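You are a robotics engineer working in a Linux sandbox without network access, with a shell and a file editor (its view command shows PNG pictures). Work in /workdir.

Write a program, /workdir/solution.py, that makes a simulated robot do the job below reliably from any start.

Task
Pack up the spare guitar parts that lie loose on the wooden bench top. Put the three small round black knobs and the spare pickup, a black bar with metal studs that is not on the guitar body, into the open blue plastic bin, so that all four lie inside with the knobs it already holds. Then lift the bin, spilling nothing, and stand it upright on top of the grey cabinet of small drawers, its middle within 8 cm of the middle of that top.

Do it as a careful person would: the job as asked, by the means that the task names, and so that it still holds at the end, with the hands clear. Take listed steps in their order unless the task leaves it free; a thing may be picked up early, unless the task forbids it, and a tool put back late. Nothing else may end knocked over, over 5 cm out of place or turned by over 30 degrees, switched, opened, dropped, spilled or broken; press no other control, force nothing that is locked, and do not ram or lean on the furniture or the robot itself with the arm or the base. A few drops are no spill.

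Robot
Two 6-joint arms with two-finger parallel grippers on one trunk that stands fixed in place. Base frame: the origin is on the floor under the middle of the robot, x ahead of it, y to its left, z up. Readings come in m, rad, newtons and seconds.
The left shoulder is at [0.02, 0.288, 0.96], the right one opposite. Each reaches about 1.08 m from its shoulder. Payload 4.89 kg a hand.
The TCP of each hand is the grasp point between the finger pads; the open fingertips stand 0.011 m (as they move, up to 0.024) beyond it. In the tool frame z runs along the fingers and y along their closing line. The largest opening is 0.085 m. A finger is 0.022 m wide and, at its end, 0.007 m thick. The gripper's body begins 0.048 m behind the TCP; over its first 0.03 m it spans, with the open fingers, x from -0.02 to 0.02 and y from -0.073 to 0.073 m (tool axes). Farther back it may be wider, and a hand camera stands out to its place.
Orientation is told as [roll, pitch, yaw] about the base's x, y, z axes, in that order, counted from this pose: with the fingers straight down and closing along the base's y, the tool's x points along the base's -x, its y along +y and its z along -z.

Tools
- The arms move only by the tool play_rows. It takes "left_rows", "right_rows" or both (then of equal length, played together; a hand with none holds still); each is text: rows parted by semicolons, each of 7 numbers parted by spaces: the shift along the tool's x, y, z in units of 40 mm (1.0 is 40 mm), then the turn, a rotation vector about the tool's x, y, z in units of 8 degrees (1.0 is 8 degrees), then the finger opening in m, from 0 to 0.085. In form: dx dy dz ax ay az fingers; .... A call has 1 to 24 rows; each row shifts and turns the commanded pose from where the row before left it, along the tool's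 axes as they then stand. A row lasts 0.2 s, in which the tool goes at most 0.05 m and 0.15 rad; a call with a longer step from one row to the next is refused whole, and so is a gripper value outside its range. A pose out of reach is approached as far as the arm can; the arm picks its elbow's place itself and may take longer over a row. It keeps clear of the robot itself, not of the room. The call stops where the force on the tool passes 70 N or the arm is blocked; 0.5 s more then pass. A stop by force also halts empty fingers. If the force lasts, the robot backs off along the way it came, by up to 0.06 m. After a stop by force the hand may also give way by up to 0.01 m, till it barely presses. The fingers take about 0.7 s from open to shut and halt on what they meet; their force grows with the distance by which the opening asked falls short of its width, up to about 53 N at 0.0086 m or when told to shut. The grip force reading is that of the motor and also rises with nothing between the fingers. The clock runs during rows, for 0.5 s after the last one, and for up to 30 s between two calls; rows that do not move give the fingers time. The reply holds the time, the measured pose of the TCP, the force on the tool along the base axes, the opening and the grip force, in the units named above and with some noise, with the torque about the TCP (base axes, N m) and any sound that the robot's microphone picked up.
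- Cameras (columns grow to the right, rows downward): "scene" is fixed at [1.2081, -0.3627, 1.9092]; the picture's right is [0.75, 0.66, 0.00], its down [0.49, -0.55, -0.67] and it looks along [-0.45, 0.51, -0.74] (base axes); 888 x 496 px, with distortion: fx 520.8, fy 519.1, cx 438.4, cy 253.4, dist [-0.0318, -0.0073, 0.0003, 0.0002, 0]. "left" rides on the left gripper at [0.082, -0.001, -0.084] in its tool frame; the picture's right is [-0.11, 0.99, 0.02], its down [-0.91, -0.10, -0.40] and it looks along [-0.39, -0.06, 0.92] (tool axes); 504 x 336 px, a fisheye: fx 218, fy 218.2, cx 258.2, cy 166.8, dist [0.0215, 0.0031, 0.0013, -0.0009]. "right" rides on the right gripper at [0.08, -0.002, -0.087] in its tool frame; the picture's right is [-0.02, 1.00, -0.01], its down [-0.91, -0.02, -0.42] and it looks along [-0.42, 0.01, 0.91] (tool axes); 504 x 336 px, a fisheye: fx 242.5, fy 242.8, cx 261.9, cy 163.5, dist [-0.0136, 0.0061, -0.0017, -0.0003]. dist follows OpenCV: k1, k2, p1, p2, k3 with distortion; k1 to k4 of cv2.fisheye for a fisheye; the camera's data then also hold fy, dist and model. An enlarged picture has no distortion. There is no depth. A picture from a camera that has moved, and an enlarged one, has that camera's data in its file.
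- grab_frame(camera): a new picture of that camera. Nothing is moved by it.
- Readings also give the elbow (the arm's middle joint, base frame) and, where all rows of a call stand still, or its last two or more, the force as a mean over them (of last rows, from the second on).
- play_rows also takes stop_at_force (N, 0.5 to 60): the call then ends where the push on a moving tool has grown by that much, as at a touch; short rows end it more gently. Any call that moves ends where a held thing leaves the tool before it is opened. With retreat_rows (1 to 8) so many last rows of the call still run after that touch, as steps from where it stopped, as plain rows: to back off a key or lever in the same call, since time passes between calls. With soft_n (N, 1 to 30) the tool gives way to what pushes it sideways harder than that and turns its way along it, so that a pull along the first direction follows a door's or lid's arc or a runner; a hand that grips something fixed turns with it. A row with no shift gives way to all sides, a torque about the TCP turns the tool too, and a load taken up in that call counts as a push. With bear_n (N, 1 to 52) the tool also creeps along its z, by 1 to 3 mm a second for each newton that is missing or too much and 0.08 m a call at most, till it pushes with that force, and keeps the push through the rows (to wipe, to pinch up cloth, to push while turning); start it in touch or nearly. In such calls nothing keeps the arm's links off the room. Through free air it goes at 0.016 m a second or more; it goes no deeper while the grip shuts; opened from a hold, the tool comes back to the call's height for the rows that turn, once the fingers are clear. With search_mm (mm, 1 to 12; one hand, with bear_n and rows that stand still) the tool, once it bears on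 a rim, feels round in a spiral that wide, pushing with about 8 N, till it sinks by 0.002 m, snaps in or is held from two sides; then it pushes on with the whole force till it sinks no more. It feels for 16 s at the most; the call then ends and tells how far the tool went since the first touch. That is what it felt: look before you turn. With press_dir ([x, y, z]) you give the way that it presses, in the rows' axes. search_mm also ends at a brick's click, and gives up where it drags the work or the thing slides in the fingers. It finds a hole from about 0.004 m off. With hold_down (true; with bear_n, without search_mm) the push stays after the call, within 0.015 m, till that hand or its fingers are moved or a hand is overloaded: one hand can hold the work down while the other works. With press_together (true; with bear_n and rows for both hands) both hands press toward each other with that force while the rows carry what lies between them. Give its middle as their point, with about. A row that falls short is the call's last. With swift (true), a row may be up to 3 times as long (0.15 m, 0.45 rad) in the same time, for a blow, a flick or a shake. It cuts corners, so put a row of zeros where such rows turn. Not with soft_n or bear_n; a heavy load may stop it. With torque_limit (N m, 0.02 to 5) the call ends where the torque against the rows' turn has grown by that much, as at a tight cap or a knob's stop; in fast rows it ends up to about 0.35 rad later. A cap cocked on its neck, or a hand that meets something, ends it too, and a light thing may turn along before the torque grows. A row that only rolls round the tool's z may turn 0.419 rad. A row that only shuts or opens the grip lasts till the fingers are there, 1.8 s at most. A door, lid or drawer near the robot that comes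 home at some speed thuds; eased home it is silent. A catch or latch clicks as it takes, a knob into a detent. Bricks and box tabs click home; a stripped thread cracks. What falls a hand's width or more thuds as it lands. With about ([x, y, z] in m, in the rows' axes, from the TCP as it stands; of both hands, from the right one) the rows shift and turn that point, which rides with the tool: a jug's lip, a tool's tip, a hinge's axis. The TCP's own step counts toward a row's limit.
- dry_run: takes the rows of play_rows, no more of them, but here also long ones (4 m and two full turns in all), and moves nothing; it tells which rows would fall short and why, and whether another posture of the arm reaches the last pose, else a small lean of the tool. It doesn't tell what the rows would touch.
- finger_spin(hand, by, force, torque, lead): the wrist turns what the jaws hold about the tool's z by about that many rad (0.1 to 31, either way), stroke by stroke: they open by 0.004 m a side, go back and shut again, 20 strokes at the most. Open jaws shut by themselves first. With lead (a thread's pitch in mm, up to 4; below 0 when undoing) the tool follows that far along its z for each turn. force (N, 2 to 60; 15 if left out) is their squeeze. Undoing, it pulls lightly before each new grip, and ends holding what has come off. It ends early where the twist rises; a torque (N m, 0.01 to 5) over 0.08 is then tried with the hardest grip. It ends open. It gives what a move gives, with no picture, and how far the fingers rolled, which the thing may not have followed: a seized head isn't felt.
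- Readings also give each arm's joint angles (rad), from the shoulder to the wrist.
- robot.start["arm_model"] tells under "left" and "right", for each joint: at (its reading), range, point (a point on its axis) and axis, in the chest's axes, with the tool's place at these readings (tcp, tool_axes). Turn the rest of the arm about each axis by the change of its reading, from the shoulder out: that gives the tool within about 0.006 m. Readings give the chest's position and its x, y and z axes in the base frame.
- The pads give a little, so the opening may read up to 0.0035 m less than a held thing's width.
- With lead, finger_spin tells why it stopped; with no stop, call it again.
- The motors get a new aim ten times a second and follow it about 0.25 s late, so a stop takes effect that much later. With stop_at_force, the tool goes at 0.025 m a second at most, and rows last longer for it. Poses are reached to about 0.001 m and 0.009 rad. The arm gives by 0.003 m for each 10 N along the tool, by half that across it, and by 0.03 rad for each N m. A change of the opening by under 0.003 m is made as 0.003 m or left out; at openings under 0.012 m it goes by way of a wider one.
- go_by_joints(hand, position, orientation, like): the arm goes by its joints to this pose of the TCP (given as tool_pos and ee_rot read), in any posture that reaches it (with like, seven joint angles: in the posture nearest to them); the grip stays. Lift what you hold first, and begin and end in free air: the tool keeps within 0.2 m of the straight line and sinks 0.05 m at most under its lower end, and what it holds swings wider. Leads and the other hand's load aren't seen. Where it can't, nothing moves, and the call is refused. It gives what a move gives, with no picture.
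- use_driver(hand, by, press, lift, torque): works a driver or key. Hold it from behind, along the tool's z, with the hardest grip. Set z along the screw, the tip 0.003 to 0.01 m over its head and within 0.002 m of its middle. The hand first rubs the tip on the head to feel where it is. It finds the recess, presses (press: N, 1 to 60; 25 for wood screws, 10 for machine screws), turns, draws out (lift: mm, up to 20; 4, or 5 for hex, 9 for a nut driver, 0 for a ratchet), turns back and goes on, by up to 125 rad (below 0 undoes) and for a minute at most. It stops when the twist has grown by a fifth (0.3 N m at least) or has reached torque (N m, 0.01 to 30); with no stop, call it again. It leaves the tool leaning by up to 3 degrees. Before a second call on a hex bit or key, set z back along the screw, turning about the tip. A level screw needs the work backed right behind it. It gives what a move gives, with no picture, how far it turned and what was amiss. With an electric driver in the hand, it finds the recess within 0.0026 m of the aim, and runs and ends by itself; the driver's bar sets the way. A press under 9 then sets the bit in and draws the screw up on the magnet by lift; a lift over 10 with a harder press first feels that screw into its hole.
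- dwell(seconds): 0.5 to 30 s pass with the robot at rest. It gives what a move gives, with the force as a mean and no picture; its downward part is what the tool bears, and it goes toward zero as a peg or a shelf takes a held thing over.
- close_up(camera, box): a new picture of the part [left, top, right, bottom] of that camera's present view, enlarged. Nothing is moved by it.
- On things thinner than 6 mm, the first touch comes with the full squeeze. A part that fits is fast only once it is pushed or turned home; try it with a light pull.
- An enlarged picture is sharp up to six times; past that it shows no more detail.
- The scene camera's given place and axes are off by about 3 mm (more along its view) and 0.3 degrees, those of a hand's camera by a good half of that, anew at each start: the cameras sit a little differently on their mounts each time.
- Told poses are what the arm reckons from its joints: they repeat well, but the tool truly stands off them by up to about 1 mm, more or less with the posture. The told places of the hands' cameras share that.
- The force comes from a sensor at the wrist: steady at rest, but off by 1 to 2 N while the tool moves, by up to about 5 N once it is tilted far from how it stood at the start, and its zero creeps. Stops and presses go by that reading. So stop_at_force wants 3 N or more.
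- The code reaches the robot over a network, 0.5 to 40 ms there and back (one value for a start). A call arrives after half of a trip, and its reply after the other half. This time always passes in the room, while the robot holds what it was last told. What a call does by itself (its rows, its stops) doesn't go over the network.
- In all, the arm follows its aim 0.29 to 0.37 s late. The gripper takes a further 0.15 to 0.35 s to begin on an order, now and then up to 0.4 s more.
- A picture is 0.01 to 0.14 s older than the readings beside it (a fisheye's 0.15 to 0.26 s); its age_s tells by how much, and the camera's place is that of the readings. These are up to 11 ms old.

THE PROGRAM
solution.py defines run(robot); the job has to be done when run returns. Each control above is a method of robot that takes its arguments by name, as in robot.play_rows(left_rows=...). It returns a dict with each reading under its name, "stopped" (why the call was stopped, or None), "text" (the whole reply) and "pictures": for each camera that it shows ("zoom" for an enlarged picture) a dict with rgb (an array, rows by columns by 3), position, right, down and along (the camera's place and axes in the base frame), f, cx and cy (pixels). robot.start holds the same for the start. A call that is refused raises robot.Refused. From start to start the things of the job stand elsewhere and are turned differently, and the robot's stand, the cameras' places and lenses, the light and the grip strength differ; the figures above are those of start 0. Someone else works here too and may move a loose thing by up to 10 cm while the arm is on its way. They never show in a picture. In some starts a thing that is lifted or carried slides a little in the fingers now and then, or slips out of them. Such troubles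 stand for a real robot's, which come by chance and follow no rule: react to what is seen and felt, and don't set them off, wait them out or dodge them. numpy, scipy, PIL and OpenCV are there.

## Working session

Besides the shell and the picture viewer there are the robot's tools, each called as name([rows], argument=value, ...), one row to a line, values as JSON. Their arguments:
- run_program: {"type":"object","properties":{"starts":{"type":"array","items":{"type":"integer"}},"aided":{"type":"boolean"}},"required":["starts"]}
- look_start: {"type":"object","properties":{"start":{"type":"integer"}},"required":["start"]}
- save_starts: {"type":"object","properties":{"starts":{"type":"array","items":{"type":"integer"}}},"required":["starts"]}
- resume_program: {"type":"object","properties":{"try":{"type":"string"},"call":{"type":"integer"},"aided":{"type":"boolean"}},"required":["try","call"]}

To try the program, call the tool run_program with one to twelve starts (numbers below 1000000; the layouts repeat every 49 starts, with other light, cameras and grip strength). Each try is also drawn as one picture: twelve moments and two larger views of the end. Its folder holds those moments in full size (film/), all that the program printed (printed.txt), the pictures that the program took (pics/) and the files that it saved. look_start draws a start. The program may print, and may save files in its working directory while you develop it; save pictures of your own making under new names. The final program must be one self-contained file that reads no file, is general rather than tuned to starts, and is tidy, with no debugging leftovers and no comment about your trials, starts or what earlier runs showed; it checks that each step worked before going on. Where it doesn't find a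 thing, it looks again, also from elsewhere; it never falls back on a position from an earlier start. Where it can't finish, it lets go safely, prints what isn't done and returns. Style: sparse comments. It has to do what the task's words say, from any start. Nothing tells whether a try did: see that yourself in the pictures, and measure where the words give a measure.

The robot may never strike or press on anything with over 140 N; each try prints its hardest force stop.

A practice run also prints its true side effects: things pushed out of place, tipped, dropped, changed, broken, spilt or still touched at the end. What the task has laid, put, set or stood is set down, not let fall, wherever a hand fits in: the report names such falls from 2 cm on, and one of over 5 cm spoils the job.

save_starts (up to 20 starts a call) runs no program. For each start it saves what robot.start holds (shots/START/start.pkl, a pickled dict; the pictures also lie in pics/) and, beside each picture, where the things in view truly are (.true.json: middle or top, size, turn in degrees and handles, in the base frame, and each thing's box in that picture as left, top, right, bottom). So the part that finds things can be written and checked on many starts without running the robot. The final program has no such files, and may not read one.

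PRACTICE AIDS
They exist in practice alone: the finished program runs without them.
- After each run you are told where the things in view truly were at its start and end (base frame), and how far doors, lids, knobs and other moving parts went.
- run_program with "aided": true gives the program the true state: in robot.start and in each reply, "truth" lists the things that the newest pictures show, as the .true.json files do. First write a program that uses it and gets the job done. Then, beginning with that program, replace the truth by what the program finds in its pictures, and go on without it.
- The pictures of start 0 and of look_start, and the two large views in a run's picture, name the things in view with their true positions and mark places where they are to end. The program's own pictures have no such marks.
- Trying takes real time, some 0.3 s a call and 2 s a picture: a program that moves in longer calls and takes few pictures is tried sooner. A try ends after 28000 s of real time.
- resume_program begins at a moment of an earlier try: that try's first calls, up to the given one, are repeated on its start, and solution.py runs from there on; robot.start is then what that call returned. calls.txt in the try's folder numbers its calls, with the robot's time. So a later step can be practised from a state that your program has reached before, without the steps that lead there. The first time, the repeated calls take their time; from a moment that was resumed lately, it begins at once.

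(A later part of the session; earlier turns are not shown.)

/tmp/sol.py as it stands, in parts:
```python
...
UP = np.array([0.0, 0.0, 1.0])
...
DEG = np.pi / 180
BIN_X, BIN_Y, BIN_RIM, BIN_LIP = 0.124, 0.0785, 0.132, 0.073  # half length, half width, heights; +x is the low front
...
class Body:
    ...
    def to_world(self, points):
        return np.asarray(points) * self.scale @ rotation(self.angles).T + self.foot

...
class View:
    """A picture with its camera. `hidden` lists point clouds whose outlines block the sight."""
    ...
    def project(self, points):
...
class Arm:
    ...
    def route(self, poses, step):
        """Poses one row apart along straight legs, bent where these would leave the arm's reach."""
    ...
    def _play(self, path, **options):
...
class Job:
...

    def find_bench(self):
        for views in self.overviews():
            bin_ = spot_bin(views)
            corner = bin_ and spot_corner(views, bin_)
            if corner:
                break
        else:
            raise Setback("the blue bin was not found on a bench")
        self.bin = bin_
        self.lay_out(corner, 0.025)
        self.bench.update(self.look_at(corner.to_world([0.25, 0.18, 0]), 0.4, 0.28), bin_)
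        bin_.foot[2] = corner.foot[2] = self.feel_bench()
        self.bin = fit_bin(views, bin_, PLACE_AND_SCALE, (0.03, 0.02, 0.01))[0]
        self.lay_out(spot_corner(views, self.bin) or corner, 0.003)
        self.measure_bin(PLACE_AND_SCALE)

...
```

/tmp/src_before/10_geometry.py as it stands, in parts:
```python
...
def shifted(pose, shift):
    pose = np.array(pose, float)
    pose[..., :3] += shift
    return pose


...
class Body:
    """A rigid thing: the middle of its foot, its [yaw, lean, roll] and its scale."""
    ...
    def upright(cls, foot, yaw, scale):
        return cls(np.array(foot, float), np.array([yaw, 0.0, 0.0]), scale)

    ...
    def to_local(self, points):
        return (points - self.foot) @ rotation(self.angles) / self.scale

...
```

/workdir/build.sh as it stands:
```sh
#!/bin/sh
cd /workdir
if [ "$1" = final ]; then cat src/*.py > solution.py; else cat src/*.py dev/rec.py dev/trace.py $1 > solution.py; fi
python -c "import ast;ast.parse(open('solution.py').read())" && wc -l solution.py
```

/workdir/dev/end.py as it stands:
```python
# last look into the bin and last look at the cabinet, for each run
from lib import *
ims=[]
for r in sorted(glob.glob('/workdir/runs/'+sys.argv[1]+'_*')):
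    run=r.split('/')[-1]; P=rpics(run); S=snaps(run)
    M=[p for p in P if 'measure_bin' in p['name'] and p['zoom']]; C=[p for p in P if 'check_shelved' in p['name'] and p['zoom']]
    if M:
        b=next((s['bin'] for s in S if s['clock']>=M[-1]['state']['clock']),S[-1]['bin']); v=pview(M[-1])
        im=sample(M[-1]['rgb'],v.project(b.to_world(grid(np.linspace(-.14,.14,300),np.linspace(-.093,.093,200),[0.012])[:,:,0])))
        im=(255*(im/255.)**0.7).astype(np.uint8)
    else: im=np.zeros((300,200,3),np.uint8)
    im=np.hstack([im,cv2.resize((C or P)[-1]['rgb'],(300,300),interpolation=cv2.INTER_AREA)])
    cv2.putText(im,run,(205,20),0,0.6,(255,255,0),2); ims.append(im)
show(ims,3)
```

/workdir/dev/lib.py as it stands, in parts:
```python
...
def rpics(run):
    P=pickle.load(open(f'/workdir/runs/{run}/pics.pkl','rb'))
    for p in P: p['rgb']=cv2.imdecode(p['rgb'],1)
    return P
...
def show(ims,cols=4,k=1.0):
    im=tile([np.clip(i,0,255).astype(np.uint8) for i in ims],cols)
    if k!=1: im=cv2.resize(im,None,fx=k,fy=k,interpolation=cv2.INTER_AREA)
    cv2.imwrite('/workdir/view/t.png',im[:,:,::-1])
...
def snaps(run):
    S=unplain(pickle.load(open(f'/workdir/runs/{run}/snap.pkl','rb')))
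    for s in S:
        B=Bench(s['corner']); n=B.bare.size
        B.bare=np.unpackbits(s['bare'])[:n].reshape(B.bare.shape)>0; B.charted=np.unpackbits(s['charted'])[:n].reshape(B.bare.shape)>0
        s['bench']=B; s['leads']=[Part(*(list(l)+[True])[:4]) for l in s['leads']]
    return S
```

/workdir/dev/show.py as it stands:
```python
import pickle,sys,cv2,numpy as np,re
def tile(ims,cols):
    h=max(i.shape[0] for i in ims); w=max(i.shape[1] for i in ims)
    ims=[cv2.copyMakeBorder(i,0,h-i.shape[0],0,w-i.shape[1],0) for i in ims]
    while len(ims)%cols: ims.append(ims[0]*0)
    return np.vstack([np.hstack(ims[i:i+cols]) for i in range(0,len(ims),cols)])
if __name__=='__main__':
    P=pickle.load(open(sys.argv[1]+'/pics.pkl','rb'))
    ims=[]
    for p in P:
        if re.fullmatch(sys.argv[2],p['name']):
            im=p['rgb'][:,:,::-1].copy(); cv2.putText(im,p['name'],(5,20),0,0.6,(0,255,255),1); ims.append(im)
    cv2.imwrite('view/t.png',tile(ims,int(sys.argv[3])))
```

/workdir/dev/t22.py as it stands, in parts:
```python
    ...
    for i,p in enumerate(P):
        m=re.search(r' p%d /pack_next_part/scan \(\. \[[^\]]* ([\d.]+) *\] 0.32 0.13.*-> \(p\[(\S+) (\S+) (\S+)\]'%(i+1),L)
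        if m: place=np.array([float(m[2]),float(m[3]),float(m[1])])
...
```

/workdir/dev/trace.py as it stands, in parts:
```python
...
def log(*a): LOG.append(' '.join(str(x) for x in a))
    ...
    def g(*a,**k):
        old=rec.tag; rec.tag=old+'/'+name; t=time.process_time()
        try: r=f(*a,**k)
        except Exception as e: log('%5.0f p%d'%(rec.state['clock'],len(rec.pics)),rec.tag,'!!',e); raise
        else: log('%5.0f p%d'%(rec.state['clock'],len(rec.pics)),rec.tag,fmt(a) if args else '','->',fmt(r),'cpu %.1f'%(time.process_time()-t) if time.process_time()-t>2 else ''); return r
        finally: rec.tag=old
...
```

run_program(starts=[67,68,69,70,71,72,73,75,76,77,78,80])

```text
start 67: the program ran to its end; ended at 420 s after 215 calls; force stops 0; side effects: none; picture: runs/040_start67/film.png
truly, at the start (base frame, m): control knob middle [0.384, 0.359, 0.816], turned -18.0 degrees; knob bin middle [0.645, -0.124, 0.868], turned 6.0 degrees; control knob middle [0.386, 0.285, 0.816], turned -27.0 degrees; control knob middle [0.482, 0.106, 0.816], turned -107.0 degrees; spare pickup middle [0.504, 0.005, 0.817], turned 47.0 degrees; parts cabinet top top [0.968, 0.598, 1.094], turned -48.0 degrees
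truly, at the end (base frame, m): knob bin middle [0.967, 0.596, 1.154], turned 82.0 degrees; sanding block middle [1.061, 0.514, 1.395], turned -49.0 degrees; potentiometer middle [0.84, 0.678, 1.041], turned -48.0 degrees
truly, parts that move: E tuning key turns from 0 (shut) to 360 (open) degrees: -0 at the start, -0 to -0 on the way, -0 at the end; A tuning key turns from 0 (shut) to 360 (open) degrees: -0 at the start, -0 to -0 on the way, -0 at the end; D tuning key turns from 0 (shut) to 360 (open) degrees: -0 at the start, -0 to -0 on the way, -0 at the end; G tuning key turns from 0 (shut) to 360 (open) degrees: -0 at the start, -0 to -0 on the way, -0 at the end; winder crank turns from 0 (shut) to 360 (open) degrees: 0 at the start, 0 to 0 on the way, 0 at the end; winder bobbin turns from 0 (shut) to 360 (open) degrees: 0 at the start, 0 to 0 on the way, 0 at the end; top left parts cabinet drawer slides from 0 (shut) to 119 (open) mm: 0 at the start, 0 to 0 on the way, 0 at the end; top second parts cabinet drawer slides from 0 (shut) to 119 (open) mm: 0 at the start, 0 to 0 on the way, 0 at the end
Setback: the knob was not gripped.
The bin is packed and stands on the cabinet.

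start 68: the program ran to its end; ended at 328 s after 171 calls; force stops 0; side effects: none; picture: runs/040_start68/film.png
truly, at the start (base frame, m): control knob middle [0.572, 0.434, 0.839], turned 148.0 degrees; knob bin middle [0.691, -0.054, 0.892], turned 49.0 degrees; control knob middle [0.468, 0.187, 0.839], turned -59.0 degrees; control knob middle [0.422, 0.123, 0.839], turned 75.0 degrees; spare pickup middle [0.402, 0.069, 0.84], turned 133.0 degrees; parts cabinet top top [0.968, 0.7, 1.124], turned -43.0 degrees
truly, at the end (base frame, m): knob bin middle [0.968, 0.699, 1.185], turned 83.0 degrees; control knob middle [0.873, 0.708, 1.136], turned -108.0 degrees; control knob middle [0.897, 0.734, 1.136], turned 0.0 degrees; spare pickup middle [0.914, 0.696, 1.137], turned -98.0 degrees; sanding block middle [1.07, 0.623, 1.431], turned -44.0 degrees; dome knob middle [0.956, 0.699, 1.137], turned 52.0 degrees; potentiometer middle [0.831, 0.771, 1.069], turned -43.0 degrees; skirted knob middle [0.955, 0.738, 1.135], turned 99.0 degrees
truly, parts that move: E tuning key turns from 0 (shut) to 360 (open) degrees: -0 at the start, -0 to -0 on the way, -0 at the end; A tuning key turns from 0 (shut) to 360 (open) degrees: -0 at the start, -0 to -0 on the way, -0 at the end; D tuning key turns from 0 (shut) to 360 (open) degrees: -0 at the start, -0 to -0 on the way, -0 at the end; G tuning key turns from 0 (shut) to 360 (open) degrees: -0 at the start, -0 to -0 on the way, -0 at the end; winder crank turns from 0 (shut) to 360 (open) degrees: 0 at the start, 0 to 0 on the way, 0 at the end; winder bobbin turns from 0 (shut) to 360 (open) degrees: 0 at the start, 0 to 0 on the way, 0 at the end; top left parts cabinet drawer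 slides from 0 (shut) to 122 (open) mm: 0 at the start, 0 to 0 on the way, 0 at the end; top second parts cabinet drawer slides from 0 (shut) to 122 (open) mm: 0 at the start, 0 to 0 on the way, 0 at the end
The bin is packed and stands on the cabinet.

start 69: the program ran to its end; ended at 400 s after 212 calls; force stops 0; side effects: none; picture: runs/040_start69/film.png
truly, at the start (base frame, m): control knob middle [0.412, 0.134, 0.799], turned 78.0 degrees; knob bin middle [0.677, -0.125, 0.85], turned 92.0 degrees; control knob middle [0.4, -0.01, 0.799], turned 70.0 degrees; control knob middle [0.558, 0.116, 0.799], turned -14.0 degrees; spare pickup middle [0.453, -0.009, 0.8], turned -42.0 degrees; parts cabinet top top [0.955, 0.581, 1.073], turned -44.0 degrees
truly, at the end (base frame, m): knob bin middle [0.952, 0.579, 1.131], turned 91.0 degrees; sanding block middle [1.051, 0.505, 1.369], turned -45.0 degrees; potentiometer middle [0.823, 0.651, 1.02], turned -44.0 degrees; top left parts cabinet drawer middle [0.853, 0.672, 1.024], slid to 0.0 (shut 0.0, open 0.117)
truly, parts that move: E tuning key turns from 0 (shut) to 360 (open) degrees: -0 at the start, -0 to -0 on the way, -0 at the end; A tuning key turns from 0 (shut) to 360 (open) degrees: -0 at the start, -0 to -0 on the way, -0 at the end; D tuning key turns from 0 (shut) to 360 (open) degrees: -0 at the start, -0 to -0 on the way, -0 at the end; G tuning key turns from 0 (shut) to 360 (open) degrees: -0 at the start, -0 to -0 on the way, -0 at the end; winder bobbin turns from 0 (shut) to 360 (open) degrees: 0 at the start, 0 to 0 on the way, 0 at the end; winder crank turns from 0 (shut) to 360 (open) degrees: 0 at the start, 0 to 0 on the way, 0 at the end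; top left parts cabinet drawer slides from 0 (shut) to 117 (open) mm: 0 at the start, 0 to 0 on the way, 0 at the end; top second parts cabinet drawer slides from 0 (shut) to 117 (open) mm: 0 at the start, 0 to 0 on the way, 0 at the end
Setback: the knob was not gripped.
The bin is packed and stands on the cabinet.

start 70: the program ran to its end; ended at 664 s after 354 calls; force stops 0; side effects: dome knob tipped; picture: runs/040_start70/film.png
truly, at the start (base frame, m): control knob middle [0.578, 0.353, 0.892], turned -65.0 degrees; knob bin middle [0.622, -0.183, 0.95], turned -60.0 degrees; control knob middle [0.383, 0.184, 0.892], turned 4.0 degrees; control knob middle [0.503, 0.07, 0.892], turned -49.0 degrees; spare pickup middle [0.387, -0.095, 0.893], turned -34.0 degrees; parts cabinet top top [1.004, 0.6, 1.199], turned -48.0 degrees
truly, at the end (base frame, m): control knob middle [0.906, 0.676, 1.211], turned -140.0 degrees; knob bin middle [0.964, 0.618, 1.264], turned 78.0 degrees; control knob middle [0.886, 0.694, 1.211], turned 27.0 degrees; spare pickup middle [0.929, 0.637, 1.212], turned -107.0 degrees; sanding block middle [1.106, 0.508, 1.53], turned -49.0 degrees; skirted knob middle [0.975, 0.664, 1.21], turned -144.0 degrees; potentiometer middle [0.863, 0.688, 1.14], turned -48.0 degrees
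truly, parts that move: E tuning key turns from 0 (shut) to 360 (open) degrees: -0 at the start, -0 to -0 on the way, -0 at the end; A tuning key turns from 0 (shut) to 360 (open) degrees: -0 at the start, -0 to -0 on the way, -0 at the end; D tuning key turns from 0 (shut) to 360 (open) degrees: -0 at the start, -0 to -0 on the way, -0 at the end; G tuning key turns from 0 (shut) to 360 (open) degrees: -0 at the start, -0 to -0 on the way, -0 at the end; winder crank turns from 0 (shut) to 360 (open) degrees: 0 at the start, 0 to 0 on the way, 0 at the end; winder bobbin turns from 0 (shut) to 360 (open) degrees: 0 at the start, 0 to 0 on the way, 0 at the end; top left parts cabinet drawer slides from 0 (shut) to 131 (open) mm: 0 at the start, 0 to 0 on the way, 0 at the end; top second parts cabinet drawer slides from 0 (shut) to 131 (open) mm: 0 at the start, 0 to 0 on the way, 0 at the end
Setback: the knob was not gripped.
Setback: what the right hand held has slipped out.
Setback: the knob has not arrived in the bin.
Setback: what the right hand held has slipped out.
Setback: the knob has not arrived in the bin.
The bin is packed and stands on the cabinet.

start 71: the program ran to its end; ended at 471 s after 230 calls; force stops 0; side effects: dome knob tipped; skirted knob tipped; dome knob tipped; barrel knob tipped; skirted knob tipped; picture: runs/040_start71/film.png
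truly, at the start (base frame, m): control knob middle [0.317, 0.165, 0.901], turned -18.0 degrees; knob bin middle [0.715, -0.165, 0.958], turned -144.0 degrees; control knob middle [0.419, 0.118, 0.901], turned -30.0 degrees; control knob middle [0.349, 0.055, 0.901], turned 156.0 degrees; spare pickup middle [0.441, -0.076, 0.902], turned 71.0 degrees; parts cabinet top top [1.035, 0.586, 1.208], turned -48.0 degrees
truly, at the end (base frame, m): control knob middle [1.071, 0.664, 1.223], turned -172.0 degrees; knob bin middle [1.005, 0.616, 1.274], turned -102.0 degrees; control knob middle [1.11, 0.627, 1.224], turned 94.0 degrees; control knob middle [1.114, 0.656, 1.223], turned -59.0 degrees; spare pickup middle [1.058, 0.605, 1.228], turned 70.0 degrees; dome knob middle [0.959, 0.688, 1.222], turned -126.0 degrees; sanding block middle [1.138, 0.494, 1.54], turned -49.0 degrees; skirted knob middle [0.999, 0.631, 1.223], turned 27.0 degrees; skirted knob middle [0.986, 0.661, 1.22], turned -73.0 degrees; potentiometer middle [0.893, 0.674, 1.15], turned -48.0 degrees; dome knob middle [1.024, 0.644, 1.223], turned -150.0 degrees
truly, parts that move: E tuning key turns from 0 (shut) to 360 (open) degrees: -0 at the start, -0 to -0 on the way, -0 at the end; A tuning key turns from 0 (shut) to 360 (open) degrees: -0 at the start, -0 to -0 on the way, -0 at the end; D tuning key turns from 0 (shut) to 360 (open) degrees: -0 at the start, -0 to -0 on the way, -0 at the end; G tuning key turns from 0 (shut) to 360 (open) degrees: -0 at the start, -0 to -0 on the way, -0 at the end; winder bobbin turns from 0 (shut) to 360 (open) degrees: 0 at the start, 0 to 0 on the way, 0 at the end; winder crank turns from 0 (shut) to 360 (open) degrees: 0 at the start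, 0 to 0 on the way, 0 at the end; top left parts cabinet drawer slides from 0 (shut) to 132 (open) mm: 0 at the start, 0 to 0 on the way, 0 at the end; top second parts cabinet drawer slides from 0 (shut) to 132 (open) mm: 0 at the start, 0 to 0 on the way, 0 at the end
Setback: what the left hand held has slipped out.
The bin is packed and stands on the cabinet.

start 72: the program ran to its end; ended at 377 s after 205 calls; force stops 0; side effects: none; picture: runs/040_start72/film.png
truly, at the start (base frame, m): control knob middle [0.643, 0.307, 0.883], turned -70.0 degrees; knob bin middle [0.566, -0.112, 0.939], turned 32.0 degrees; control knob middle [0.387, 0.219, 0.883], turned -153.0 degrees; control knob middle [0.514, 0.063, 0.883], turned 15.0 degrees; spare pickup middle [0.437, 0.13, 0.884], turned -21.0 degrees; parts cabinet top top [0.982, 0.668, 1.183], turned -44.0 degrees
truly, at the end (base frame, m): control knob middle [0.898, 0.734, 1.195], turned -48.0 degrees; knob bin middle [0.984, 0.669, 1.247], turned 75.0 degrees; spare pickup middle [0.927, 0.697, 1.196], turned -91.0 degrees; sanding block middle [1.088, 0.584, 1.507], turned -46.0 degrees; potentiometer middle [0.839, 0.746, 1.126], turned -44.0 degrees; skirted knob middle [0.976, 0.712, 1.194], turned 91.0 degrees
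truly, parts that move: E tuning key turns from 0 (shut) to 360 (open) degrees: -0 at the start, -0 to -0 on the way, -0 at the end; A tuning key turns from 0 (shut) to 360 (open) degrees: -0 at the start, -0 to -0 on the way, -0 at the end; D tuning key turns from 0 (shut) to 360 (open) degrees: -0 at the start, -0 to -0 on the way, -0 at the end; G tuning key turns from 0 (shut) to 360 (open) degrees: -0 at the start, -0 to -0 on the way, -0 at the end; winder crank turns from 0 (shut) to 360 (open) degrees: 0 at the start, 0 to 0 on the way, 0 at the end; winder bobbin turns from 0 (shut) to 360 (open) degrees: 0 at the start, 0 to 0 on the way, 0 at the end; top left parts cabinet drawer slides from 0 (shut) to 128 (open) mm: 0 at the start, 0 to 0 on the way, 0 at the end; top second parts cabinet drawer slides from 0 (shut) to 128 (open) mm: 0 at the start, 0 to 0 on the way, 0 at the end
Setback: the knob was not gripped.
The bin is packed and stands on the cabinet.

start 73: the program ran to its end; ended at 396 s after 206 calls; force stops 0; side effects: none; picture: runs/040_start73/film.png
truly, at the start (base frame, m): control knob middle [0.404, 0.212, 0.791], turned -173.0 degrees; knob bin middle [0.761, -0.007, 0.841], turned 50.0 degrees; control knob middle [0.326, 0.23, 0.791], turned -128.0 degrees; control knob middle [0.354, 0.134, 0.791], turned -132.0 degrees; spare pickup middle [0.503, 0.266, 0.792], turned -125.0 degrees; parts cabinet top top [0.92, 0.721, 1.06], turned -41.0 degrees
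truly, at the end (base frame, m): knob bin middle [0.92, 0.722, 1.118], turned 95.0 degrees; sanding block middle [1.019, 0.653, 1.349], turned -42.0 degrees; potentiometer middle [0.787, 0.782, 1.011], turned -41.0 degrees; top left parts cabinet drawer middle [0.815, 0.805, 1.012], slid to 0.0 (shut 0.0, open 0.115)
truly, parts that move: E tuning key turns from 0 (shut) to 360 (open) degrees: -0 at the start, -0 to -0 on the way, -0 at the end; A tuning key turns from 0 (shut) to 360 (open) degrees: -0 at the start, -0 to -0 on the way, -0 at the end; D tuning key turns from 0 (shut) to 360 (open) degrees: -0 at the start, -0 to -0 on the way, -0 at the end; G tuning key turns from 0 (shut) to 360 (open) degrees: -0 at the start, -0 to -0 on the way, -0 at the end; winder crank turns from 0 (shut) to 360 (open) degrees: 0 at the start, 0 to 0 on the way, 0 at the end; winder bobbin turns from 0 (shut) to 360 (open) degrees: 0 at the start, 0 to 0 on the way, 0 at the end; top left parts cabinet drawer slides from 0 (shut) to 115 (open) mm: 0 at the start, 0 to 0 on the way, 0 at the end; top second parts cabinet drawer slides from 0 (shut) to 115 (open) mm: 0 at the start, 0 to 0 on the way, 0 at the end
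Setback: the knob was not gripped.
The bin is packed and stands on the cabinet.

start 75: the program ran to its end; ended at 411 s after 207 calls; force stops 0; side effects: none; picture: runs/040_start75/film.png
truly, at the start (base frame, m): control knob middle [0.464, 0.708, 0.928], turned 87.0 degrees; knob bin middle [0.985, 0.273, 0.986], turned -117.0 degrees; control knob middle [0.386, 0.389, 0.928], turned 15.0 degrees; control knob middle [0.542, 0.366, 0.928], turned 108.0 degrees; spare pickup middle [0.736, 0.411, 0.929], turned -22.0 degrees; parts cabinet top top [0.645, 1.167, 1.24], turned -4.0 degrees
truly, at the end (base frame, m): control knob middle [0.591, 1.154, 1.253], turned -121.0 degrees; knob bin middle [0.645, 1.164, 1.307], turned -58.0 degrees; control knob middle [0.723, 1.24, 1.253], turned 166.0 degrees; spare pickup middle [0.711, 1.187, 1.254], turned 41.0 degrees; parts cabinet top top [0.645, 1.167, 1.24], turned -4.0 degrees; dome knob middle [0.631, 1.112, 1.255], turned 177.0 degrees; potentiometer middle [0.48, 1.131, 1.181], turned -4.0 degrees; barrel knob middle [0.639, 1.162, 1.252], turned 129.0 degrees; sanding block middle [0.785, 1.173, 1.578], turned 175.0 degrees; skirted knob middle [0.61, 1.193, 1.252], turned 85.0 degrees
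truly, parts that move: E tuning key turns from 0 (shut) to 360 (open) degrees: -0 at the start, -0 to -0 on the way, -0 at the end; A tuning key turns from 0 (shut) to 360 (open) degrees: -0 at the start, -0 to -0 on the way, -0 at the end; D tuning key turns from 0 (shut) to 360 (open) degrees: -0 at the start, -0 to -0 on the way, -0 at the end; G tuning key turns from 0 (shut) to 360 (open) degrees: -0 at the start, -0 to -0 on the way, -0 at the end; winder crank turns from 0 (shut) to 360 (open) degrees: 0 at the start, 0 to 0 on the way, 0 at the end; top left parts cabinet drawer slides from 0 (shut) to 134 (open) mm: 0 at the start, 0 to 0 on the way, 0 at the end; winder bobbin turns from 0 (shut) to 360 (open) degrees: 0 at the start, 0 to 0 on the way, 0 at the end; top second parts cabinet drawer slides from 0 (shut) to 134 (open) mm: 0 at the start, 0 to 0 on the way, 0 at the end
The bin is packed and stands on the cabinet.

start 76: the program ran to its end; ended at 376 s after 188 calls; force stops 0; side effects: none; picture: runs/040_start76/film.png
truly, at the start (base frame, m): control knob middle [0.411, 0.195, 0.785], turned -8.0 degrees; knob bin middle [0.64, -0.161, 0.835], turned 90.0 degrees; control knob middle [0.358, 0.194, 0.785], turned -164.0 degrees; control knob middle [0.514, 0.04, 0.785], turned -42.0 degrees; spare pickup middle [0.4, 0.016, 0.786], turned -140.0 degrees; parts cabinet top top [0.984, 0.512, 1.055], turned -49.0 degrees
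truly, at the end (base frame, m): knob bin middle [0.985, 0.513, 1.112], turned 87.0 degrees; sanding block middle [1.073, 0.43, 1.345], turned -50.0 degrees; potentiometer middle [0.861, 0.591, 1.005], turned -49.0 degrees; top left parts cabinet drawer middle [0.892, 0.609, 1.006], slid to 0.0 (shut 0.0, open 0.115); spanner middle [0.858, 0.893, 1.329], turned 134.0 degrees; tone capacitor middle [0.907, 0.537, 0.993], turned -40.0 degrees
truly, parts that move: E tuning key turns from 0 (shut) to 360 (open) degrees: -0 at the start, -0 to -0 on the way, -0 at the end; A tuning key turns from 0 (shut) to 360 (open) degrees: -0 at the start, -0 to -0 on the way, -0 at the end; D tuning key turns from 0 (shut) to 360 (open) degrees: -0 at the start, -0 to -0 on the way, -0 at the end; G tuning key turns from 0 (shut) to 360 (open) degrees: -0 at the start, -0 to -0 on the way, -0 at the end; winder crank turns from 0 (shut) to 360 (open) degrees: 0 at the start, 0 to 0 on the way, 0 at the end; winder bobbin turns from 0 (shut) to 360 (open) degrees: 0 at the start, 0 to 0 on the way, 0 at the end; top left parts cabinet drawer slides from 0 (shut) to 115 (open) mm: 0 at the start, 0 to 0 on the way, 0 at the end; top second parts cabinet drawer slides from 0 (shut) to 115 (open) mm: 0 at the start, 0 to 0 on the way, 0 at the end
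The bin is packed and stands on the cabinet.

start 77: the program ran to its end; ended at 382 s after 200 calls; force stops 0; side effects: none; picture: runs/040_start77/film.png
truly, at the start (base frame, m): control knob middle [0.437, 0.023, 0.837], turned 10.0 degrees; knob bin middle [0.772, -0.243, 0.89], turned -153.0 degrees; control knob middle [0.583, 0.031, 0.837], turned -47.0 degrees; control knob middle [0.544, 0.044, 0.837], turned 81.0 degrees; spare pickup middle [0.519, -0.087, 0.838], turned 159.0 degrees; parts cabinet top top [0.987, 0.597, 1.119], turned -44.0 degrees
truly, at the end (base frame, m): control knob middle [1.067, 0.576, 1.13], turned 97.0 degrees; knob bin middle [0.987, 0.598, 1.179], turned -98.0 degrees; control knob middle [1.073, 0.62, 1.13], turned -46.0 degrees; spare pickup middle [1.025, 0.574, 1.131], turned -99.0 degrees; parts cabinet top top [0.987, 0.597, 1.119], turned -44.0 degrees; dome knob middle [0.95, 0.569, 1.132], turned 137.0 degrees; sanding block middle [1.087, 0.52, 1.422], turned -45.0 degrees; barrel knob middle [0.963, 0.601, 1.129], turned 89.0 degrees; potentiometer middle [0.852, 0.668, 1.065], turned -44.0 degrees; skirted knob middle [0.965, 0.638, 1.129], turned 43.0 degrees; top left parts cabinet drawer middle [0.882, 0.69, 1.068], slid to 0.0 (shut 0.0, open 0.12)
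truly, parts that move: E tuning key turns from 0 (shut) to 360 (open) degrees: -0 at the start, -0 to -0 on the way, -0 at the end; A tuning key turns from 0 (shut) to 360 (open) degrees: -0 at the start, -0 to -0 on the way, -0 at the end; D tuning key turns from 0 (shut) to 360 (open) degrees: -0 at the start, -0 to -0 on the way, -0 at the end; G tuning key turns from 0 (shut) to 360 (open) degrees: -0 at the start, -0 to -0 on the way, -0 at the end; winder crank turns from 0 (shut) to 360 (open) degrees: 0 at the start, 0 to 0 on the way, 0 at the end; winder bobbin turns from 0 (shut) to 360 (open) degrees: 0 at the start, 0 to 0 on the way, 0 at the end; top left parts cabinet drawer slides from 0 (shut) to 120 (open) mm: 0 at the start, 0 to 0 on the way, 0 at the end; top second parts cabinet drawer slides from 0 (shut) to 120 (open) mm: 0 at the start, 0 to 0 on the way, 0 at the end
Setback: the knob was not gripped.
The bin is packed and stands on the cabinet.

start 78: the program ran to its end; ended at 379 s after 185 calls; force stops 0; side effects: none; picture: runs/040_start78/film.png
truly, at the start (base frame, m): control knob middle [0.351, 0.029, 0.809], turned -75.0 degrees; knob bin middle [0.535, -0.145, 0.86], turned -123.0 degrees; control knob middle [0.356, 0.202, 0.809], turned -155.0 degrees; control knob middle [0.42, 0.005, 0.809], turned 42.0 degrees; spare pickup middle [0.452, 0.092, 0.81], turned -166.0 degrees; parts cabinet top top [0.979, 0.486, 1.082], turned -50.0 degrees
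truly, at the end (base frame, m): control knob middle [1.076, 0.504, 1.093], turned -161.0 degrees; knob bin middle [0.981, 0.482, 1.14], turned -95.0 degrees; control knob middle [1.073, 0.473, 1.093], turned -22.0 degrees; control knob middle [1.054, 0.443, 1.093], turned -30.0 degrees; spare pickup middle [1.043, 0.486, 1.094], turned 83.0 degrees; parts cabinet top top [0.979, 0.486, 1.082], turned -50.0 degrees; dome knob middle [0.946, 0.451, 1.094], turned 140.0 degrees; sanding block middle [1.067, 0.401, 1.376], turned -51.0 degrees; barrel knob middle [0.958, 0.483, 1.091], turned 93.0 degrees; potentiometer middle [0.857, 0.569, 1.03], turned -50.0 degrees; skirted knob middle [0.958, 0.519, 1.092], turned 46.0 degrees; top left parts cabinet drawer middle [0.888, 0.587, 1.033], slid to 0.0 (shut 0.0, open 0.117)
truly, parts that move: E tuning key turns from 0 (shut) to 360 (open) degrees: -0 at the start, -0 to -0 on the way, -0 at the end; A tuning key turns from 0 (shut) to 360 (open) degrees: -0 at the start, -0 to -0 on the way, -0 at the end; G tuning key turns from 0 (shut) to 360 (open) degrees: -0 at the start, -0 to -0 on the way, -0 at the end; D tuning key turns from 0 (shut) to 360 (open) degrees: -0 at the start, -0 to -0 on the way, -0 at the end; winder crank turns from 0 (shut) to 360 (open) degrees: 0 at the start, 0 to 0 on the way, 0 at the end; top left parts cabinet drawer slides from 0 (shut) to 117 (open) mm: 0 at the start, 0 to 0 on the way, 0 at the end; winder bobbin turns from 0 (shut) to 360 (open) degrees: 0 at the start, 0 to 0 on the way, 0 at the end; top second parts cabinet drawer slides from 0 (shut) to 117 (open) mm: 0 at the start, 0 to 0 on the way, 0 at the end
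The bin is packed and stands on the cabinet.

start 80: the program ran to its end; ended at 782 s after 434 calls; force stops 0; side effects: none; picture: runs/040_start80/film.png
truly, at the start (base frame, m): control knob middle [0.391, 0.121, 0.913], turned -25.0 degrees; knob bin middle [0.621, -0.143, 0.971], turned 129.0 degrees; control knob middle [0.362, 0.015, 0.913], turned -138.0 degrees; control knob middle [0.588, 0.025, 0.913], turned 68.0 degrees; spare pickup middle [0.483, 0.017, 0.914], turned 22.0 degrees; parts cabinet top top [1.017, 0.633, 1.222], turned -47.0 degrees
truly, at the end (base frame, m): control knob middle [1.088, 0.656, 1.235], turned 110.0 degrees; knob bin middle [0.995, 0.609, 1.289], turned -62.0 degrees; control knob middle [1.108, 0.621, 1.235], turned -52.0 degrees; control knob middle [1.06, 0.689, 1.235], turned -117.0 degrees; spare pickup middle [1.038, 0.634, 1.236], turned 118.0 degrees; parts cabinet top top [1.017, 0.633, 1.222], turned -47.0 degrees; dome knob middle [0.936, 0.617, 1.237], turned -62.0 degrees; skirted knob middle [0.958, 0.634, 1.234], turned 83.0 degrees; barrel knob middle [0.972, 0.595, 1.233], turned 126.0 degrees; dome knob middle [0.991, 0.562, 1.237], turned 174.0 degrees; sanding block middle [1.122, 0.542, 1.556], turned -48.0 degrees; barrel knob middle [0.988, 0.647, 1.233], turned -139.0 degrees; dome knob middle [1.016, 0.62, 1.237], turned -92.0 degrees; potentiometer middle [0.873, 0.718, 1.164], turned -47.0 degrees; skirted knob middle [1.036, 0.585, 1.234], turned -46.0 degrees
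truly, parts that move: E tuning key turns from 0 (shut) to 360 (open) degrees: -0 at the start, -0 to -0 on the way, -0 at the end; A tuning key turns from 0 (shut) to 360 (open) degrees: -0 at the start, -0 to -0 on the way, -0 at the end; D tuning key turns from 0 (shut) to 360 (open) degrees: -0 at the start, -0 to -0 on the way, -0 at the end; G tuning key turns from 0 (shut) to 360 (open) degrees: -0 at the start, -0 to -0 on the way, -0 at the end; winder bobbin turns from 0 (shut) to 360 (open) degrees: 0 at the start, 0 to 0 on the way, 0 at the end; winder crank turns from 0 (shut) to 360 (open) degrees: 0 at the start, 0 to 0 on the way, 0 at the end; top left parts cabinet drawer slides from 0 (shut) to 132 (open) mm: 0 at the start, 0 to 0 on the way, 0 at the end; top second parts cabinet drawer slides from 0 (shut) to 132 (open) mm: 0 at the start, 0 to 0 on the way, 0 at the end
Setback: the knob was not gripped.
Setback: what the left hand held has slipped out.
Setback: the knob has not arrived in the bin.
Setback: what the right hand held has slipped out.
Setback: the knob has not arrived in the bin.
Setback: what the right hand held has slipped out.
Setback: the pickup has not arrived in the bin.
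The bin is packed and stands on the cabinet.
```

```bash
cd /workdir && for r in 70 71; do echo == $r; grep "stopped\|!!\|shelve_bin/\(plan\|carry_bin/\(feel\|upw\)\)\|put_in_bin/feel" runs/040_start$r/log.txt | grep -v "next_part !!\|inf right" | sed 's#/pack_next_part##' | cut -c1-150; done; grep -H "shelve_bin/carry_bin/feel_down" runs/040_*/log.txt | sed 's/runs.040_start//; s/\/log.*\]\[/ /' | awk '{printf "%s:%s %s | ", $1,$(NF-3), $NF}'; cd dev; python end.py 040
```

```text
== 70
   [18] play_rows stopped in row 21 (left hand): the force on the tool changed by as much as was asked; the commanded  {}
  126 p28 /pick !! the knob was not gripped
  176 p36 /put_in_bin/feel_down (right [ 0.6972 -0.1405  0.92  ][29. 24.  0.]) -> 5.4032e-05 
   [243] play_rows stopped in row 6 (left hand): the force on the tool changed by as much as was asked; the commanded p {}
  243 p50 /put_in_bin/feel_down (left [ 0.7055 -0.1749  0.924 ][-166.  -24.   18.]) -> 0.001888 
   [310] play_rows stopped in row 10 (right hand): the held thing left the tool; the commanded pose is now the measured {'heard': 'thud'}
  310 p56 /put_in_bin !! what the right hand held has slipped out
  316 p58 /count_part !! the knob has not arrived in the bin
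   [425] play_rows stopped in row 14 (right hand): the held thing left the tool; the commanded pose is now the measured {'heard': 'thud'}
  425 p86 /put_in_bin !! what the right hand held has slipped out
  432 p88 /count_part !! the knob has not arrived in the bin
  535 p114 /put_in_bin/feel_down (right [ 0.674  -0.1203  0.9239][-90. -30.   6.]) -> -0.00047718 
  582 p122 /put_in_bin/feel_down (right [ 0.6738 -0.1718  0.9272][119. -12.  -6.]) -> -5.0622e-05 
  589 p124 /shelve_bin/plan_shelving  -> (1.5193 left [ 0.6017 -0.1067  0.9972][-151.   50.    0.] [0.9291 0.5479 1.3089][-13.  50.   0.]) cpu 2.8
  624 p126 /shelve_bin/carry_bin/upward_force (left) -> -3.3 
   [646] play_rows stopped in row 6 (left hand): the force on the tool changed by as much as was asked; the commanded p {}
  646 p126 /shelve_bin/carry_bin/feel_down (left [0.9291 0.5479 1.2839][-13.  50.   0.]) -> 0.048089 
== 71
   [19] play_rows stopped in row 24 (left hand): the force on the tool changed by as much as was asked; the commanded  {}
  137 p30 /put_in_bin/feel_down (right [ 0.7654 -0.2352  0.9326][126. -12.   0.]) -> -1.382e-05 
  195 p38 /put_in_bin/feel_down (left [ 0.7806 -0.2115  0.9303][-174.  -24.   18.]) -> 0.00024216 
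  275 p46 /put_in_bin/feel_down (right [ 0.736  -0.242   0.9319][ 66. -24. -18.]) -> 0.0003768 
  318 p54 /put_in_bin/feel_down (right [ 0.7294 -0.2055  0.9351][ 36. -12.  -6.]) -> 5.3154e-05 
  326 p56 /shelve_bin/plan_shelving  -> (1.2881 left [ 0.6241 -0.1681  1.0078][-54.  55.   0.] [0.9396 0.5535 1.3197][-13.  55.   0.]) cpu 2.6
  357 p58 /shelve_bin/carry_bin/upward_force (left) -> -10.9 
   [359] play_rows stopped in row 7 (left hand): the held thing left the tool; the commanded pose is now the measured o {'heard': 'thud, thud'}
  359 p58 /shelve_bin/carry_bin !! what the left hand held has slipped out
  359 p58 /shelve_bin !! what the left hand held has slipped out
  395 p68 /shelve_bin/plan_shelving  -> (1.2881 left [ 0.6047 -0.1732  1.0078][-55.  55.   0.] [0.9396 0.5535 1.3197][-13.  55.   0.]) cpu 2.8
  428 p70 /shelve_bin/carry_bin/upward_force (left) -> -10.5 
   [452] play_rows stopped in row 9 (left hand): the force on the tool changed by as much as was asked; the commanded p {}
  452 p70 /shelve_bin/carry_bin/feel_down (left [0.9396 0.5535 1.2947][-13.  55.   0.]) -> 0.031637 
67:50. 0.028317 | 68:50. 0.030095 | 69:50. 0.031474 | 70:50. 0.048089 | 71:55. 0.031637 | 72:55. 0.029799 | 73:50. 0.028017 | 75:55. 0.047507 | 76:50. 0.027309 | 77:50. 0.024638 | 78:50. 0.026756 | 80:55. 0.046939 | 
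```

View /workdir/view/t.png

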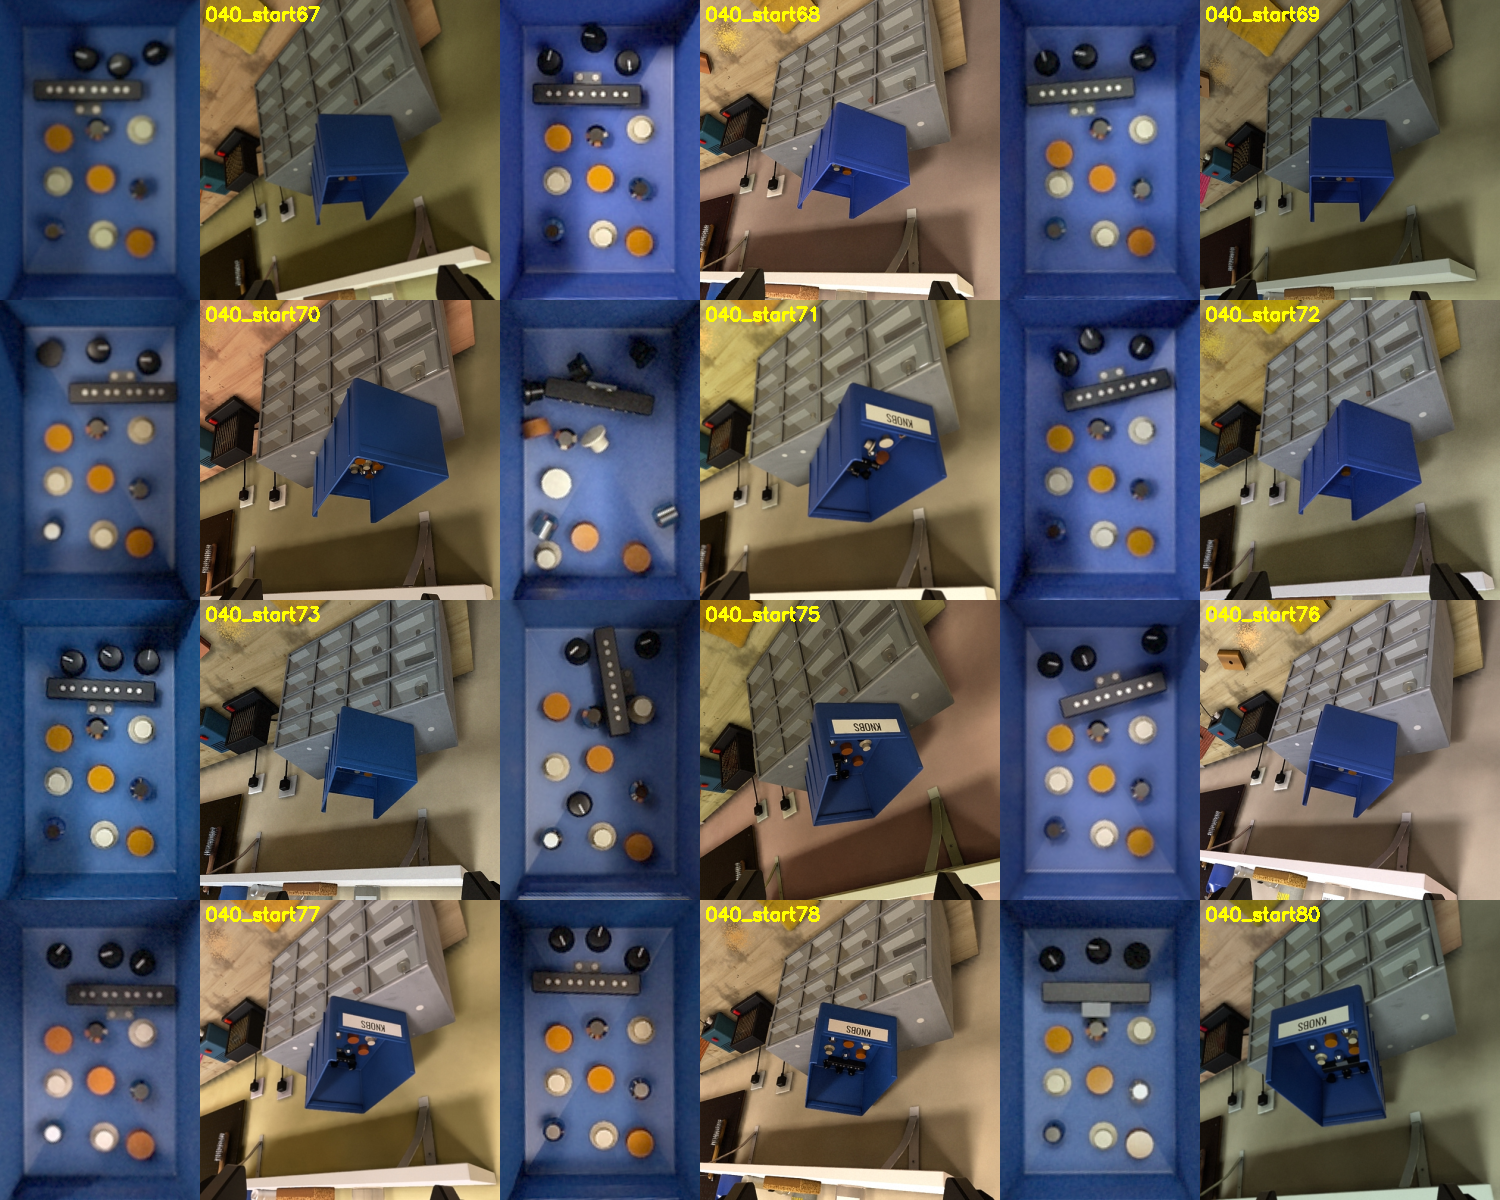

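```bash
cd /workdir/dev && python resume.py 031_start54 349 'dict()' && cd .. && cat > /tmp/x.py <<'E'
def run(robot):
    j=Job(robot); arm=j.arms[0]; arm.opening=0
    def peek(tag):
        r=robot.grab_frame(camera='left'); T=r['truth']; r=arm.reading
        b=[t for t in T if t['name']=='knob bin'][0]; h=np.array(b['handles'][0])-b['centre']; B=Body.upright(b['centre'],np.arctan2(h[1],h[0]),1)
        ks=[t for t in T if t['name'].endswith(' knob') and 'control' not in t['name']]
        print(tag,'%.1f'%r['clock'],'tilt',b['tilt'],(1000*B.to_local(np.array(r['left_tool_pos']))).round(),'w',r['left_width'],r['left_grip_force'],r['left_force'][2],(1000*B.to_local(np.array([t['centre'] for t in ks])).mean(0)[:2]).round(),max(t['tilt'] for t in ks),r.get('heard',''))
    path=arm.route([arm.pose,shifted(arm.pose,UP*0.11)],0.008)
    for i in range(len(path)-1):
        arm._play(path[i:i+2]); peek(i)
E
./build.sh "/tmp/res.py /tmp/x.py"; sed -n '/^def finger_points/,/^def bin_/p' src/10_geometry.py | head -70
```

```text
349.0 ['166 349.0 s dwell\n']
1782 solution.py
def finger_points(opening):
    """Outline of the finger on the tool's +y side."""
    tip, pad = tip_length(opening), opening / 2
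    knuckle_y = np.interp(opening, [0, 0.03, 0.085], [0.0615, 0.0655, 0.069])
    knuckle_z = np.interp(opening, [0, 0.085], [-0.063, -0.086])
    outer = polyline([(0.011, pad, tip - 0.037), (0.011, pad, tip), (0.011, pad + 0.007, tip),
                      (0.009, pad + 0.014, tip - 0.006), (0.013, pad + 0.014, tip - 0.036),
                      (0.013, pad + 0.031, tip - 0.047), (0.013, knuckle_y, knuckle_z + 0.004),
                      (0.013, knuckle_y, knuckle_z - 0.004), (0.015, 0.04, -0.095)], 0.01)
    inner = polyline([(0.0195, pad + 0.012, tip - 0.04), (0.0195, 0.02, -0.08)], 0.01)
    half = np.vstack([outer, inner])
    return np.vstack([half, half * [-1, 1, 1]])


def hand_points(opening, lens):
    """Outline of the whole hand in tool axes: fingers, palm, body, connector box and camera."""
    finger = finger_points(opening)
    palm = [polyline([(side * 0.014, y, -0.048), (side * 0.02, y, -0.078)], 0.01)
            for side in (-1, 1) for y in (-0.016, 0, 0.016)]
    body = [0.039 * heading(np.arange(16) * np.pi / 8) + UP * z for z in (-0.1, -0.115, -0.13, -0.16, -0.2)]
    connector = combinations([-0.056], [-0.018, 0, 0.018], [-0.081, -0.094, -0.107, -0.12])
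    camera = [lens + polyline([(-0.045, y, -0.028), (-0.015, y, -0.006), (0.009, y, 0.005), (0.02, y, -0.018)], 0.01)
              for y in (-0.015, -lens[1], 0.015)]
    return np.vstack([finger, finger * [1, -1, 1], *palm, *body, connector, *camera])


def bin_faces():
```

resume_program(try="031_start54", call=179, aided=true)

```text
start 54: the program ran to its end; ended at 400 s after 31 calls; force stops 0; side effects: knob bin is still touched; picture: runs/041_start54/film.png
truly, at the start (base frame, m): control knob middle [0.274, 0.177, 0.805], turned 142.0 degrees; knob bin middle [0.797, -0.169, 0.856], turned -34.0 degrees; control knob middle [0.399, 0.297, 0.805], turned -123.0 degrees; control knob middle [0.476, 0.17, 0.805], turned 22.0 degrees; spare pickup middle [0.543, 0.143, 0.806], turned 65.0 degrees; parts cabinet top top [0.962, 0.645, 1.076], turned -42.0 degrees
truly, at the end (base frame, m): knob bin middle [0.796, -0.172, 0.966], turned -34.0 degrees; control knob middle [0.859, -0.132, 0.914], turned -2.0 degrees; spare pickup middle [0.836, -0.148, 0.917], turned -29.0 degrees; parts cabinet top top [0.962, 0.645, 1.076], turned -42.0 degrees; barrel knob middle [0.814, -0.172, 0.916], turned -97.0 degrees; skirted knob middle [0.813, -0.202, 0.918], turned 124.0 degrees; dome knob middle [0.834, -0.178, 0.918], turned -61.0 degrees; dome knob middle [0.807, -0.224, 0.921], turned -37.0 degrees; barrel knob middle [0.84, -0.198, 0.916], turned 81.0 degrees; dome knob middle [0.824, -0.222, 0.92], turned -173.0 degrees; skirted knob middle [0.856, -0.176, 0.915], turned -25.0 degrees; skirted knob middle [0.806, -0.245, 0.919], turned -19.0 degrees; barrel knob middle [0.786, -0.263, 0.921], turned 61.0 degrees; bass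 neck middle [0.773, 0.113, 0.816], turned -42.0 degrees; neck screw middle [1.009, 0.02, 0.8], turned 7.0 degrees; neck screw middle [0.957, 0.097, 0.8], turned 27.0 degrees
0 385.9 tilt 3 [ -5. -66.  46.] w 0.0027 51.0 -4.6 [29. -1.] 3 
1 386.8 tilt 3 [ -4. -67.  45.] w 0.0027 51.3 -4.1 [30. -2.] 3 
2 387.8 tilt 3 [ -4. -67.  46.] w 0.0027 51.1 -4.4 [29. -1.] 3 
3 388.8 tilt 3 [ -4. -67.  46.] w 0.0027 51.3 -4.2 [29. -2.] 3 
4 389.7 tilt 3 [ -4. -67.  46.] w 0.0027 51.0 -4.4 [30. -1.] 3 
5 390.6 tilt 3 [ -4. -67.  46.] w 0.0027 51.4 -4.0 [29. -1.] 3 
6 391.5 tilt 3 [ -4. -66.  45.] w 0.0027 51.2 -4.6 [29. -1.] 3 
7 392.5 tilt 4 [ -5. -66.  55.] w 0.0027 47.8 -3.7 [17. 40.] 4 
8 393.5 tilt 4 [ -6. -66.  56.] w 0.0027 51.1 -4.3 [17. 40.] 4 
9 394.4 tilt 4 [ -5. -67.  56.] w 0.0027 51.3 -4.8 [17. 40.] 4 
10 396.2 tilt 4 [ -4. -66.  56.] w 0.0027 51.4 -4.6 [18. 40.] 4 
11 397.1 tilt 4 [ -5. -67.  55.] w 0.0027 51.0 -4.2 [17. 40.] 4 
12 398.9 tilt 4 [ -4. -67.  55.] w 0.0027 51.5 -4.0 [18. 40.] 4 
13 400.0 tilt 4 [ -5. -66.  55.] w 0.0027 51.2 -3.9 [17. 40.] 4
```

```bash
cd /workdir && ls runs/040_start70; cd dev; cat > t24.py <<'E'
from lib import *
import re,os
ims=[]
for d in sorted(glob.glob('/workdir/runs/0[1-4]*')):
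    run=d.split('/')[-1]
    if not os.path.exists(d+'/snap.pkl') or not os.path.exists(d+'/log.txt'): continue
    L=open(d+'/log.txt').read()
    m=re.findall(r'shelve_bin/carry_bin/feel_down .* -> (\S+)',L); g=re.findall(r'shelve_bin/carry_bin/grip_bin \(\. left \[([^\]]*)\]\[([^\]]*)\]\) -> (\S+)',L); w=re.findall(r'shelve_bin/carry_bin/upward_force \(left\) -> (\S+)',L)
    if not m or not g or float(m[-1])<0.038 or 'find_bench' not in L: continue
    try: S=snaps(run)
    except Exception: continue
    b=[s['bin'] for s in S if s['bin'].foot[2]<s['bench'].height+0.1][-1]; p=np.array(g[-1][0].split(),float); a=np.array(g[-1][1].split(),float)
    l=b.to_local(p)*b.scale
    print(run,'sag %.0f'%(1000*float(m[-1])-25),'s %.2f'%b.scale,'x %.0f depth %.0f'%(l[0]*1000,1000*(BIN_RIM*b.scale-l[2])),'dir %.0f lean %.0f'%(np.cos(a[0]*DEG-b.yaw),a[1]),'W %.1f'%(float(g[-1][2])-float(w[-1])))
    f=sorted(glob.glob(d+'/film/*'))[-1]; im=cv2.imread(f)[:,:,::-1]; P=rpics(run); v=View([p for p in P if p['cam']=='scene'][-1]); c=(v.project(S[-1]['bin'].to_world(UP*0.07))*im.shape[1]/888).astype(int)
    im=np.pad(im,((60,60),(60,60),(0,0)))[c[1]:c[1]+120,c[0]:c[0]+120]; im=cv2.resize(im,(280,280),interpolation=cv2.INTER_CUBIC); cv2.putText(im,run,(5,20),0,0.6,(255,255,0),2); ims.append(im)
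show(ims,5)
E
python t24.py
```

```text
calls.txt
film
film.png
log.txt
pics
pics.pkl
printed.txt
snap.pkl
solution.py
020_start24 sag 21 s 0.86 x 0 depth 18 dir 1 lean 40 W 5.4
020_start30 sag 27 s 0.87 x 0 depth 20 dir 1 lean 45 W 6.9
027_start35 sag 16 s 0.99 x -20 depth 14 dir 1 lean 55 W 6.6
029_start58 sag 13 s 1.01 x 50 depth 14 dir -1 lean 55 W 5.2
029_start66 sag 14 s 1.01 x 50 depth 14 dir -1 lean 55 W 8.4
031_start52 sag 14 s 0.99 x 50 depth 14 dir -1 lean 55 W 7.5
031_start54 sag 33 s 0.87 x 0 depth 20 dir 1 lean 40 W 6.1
031_start59 sag 21 s 0.98 x 50 depth 14 dir -1 lean 55 W 5.2
031_start60 sag 22 s 0.91 x -20 depth 18 dir 1 lean 50 W 5.3
040_start70 sag 23 s 0.99 x -20 depth 18 dir 1 lean 50 W 3.9
040_start75 sag 23 s 1.00 x 50 depth 14 dir -1 lean 55 W 7.1
040_start80 sag 22 s 1.00 x 50 depth 14 dir -1 lean 55 W 6.5
```

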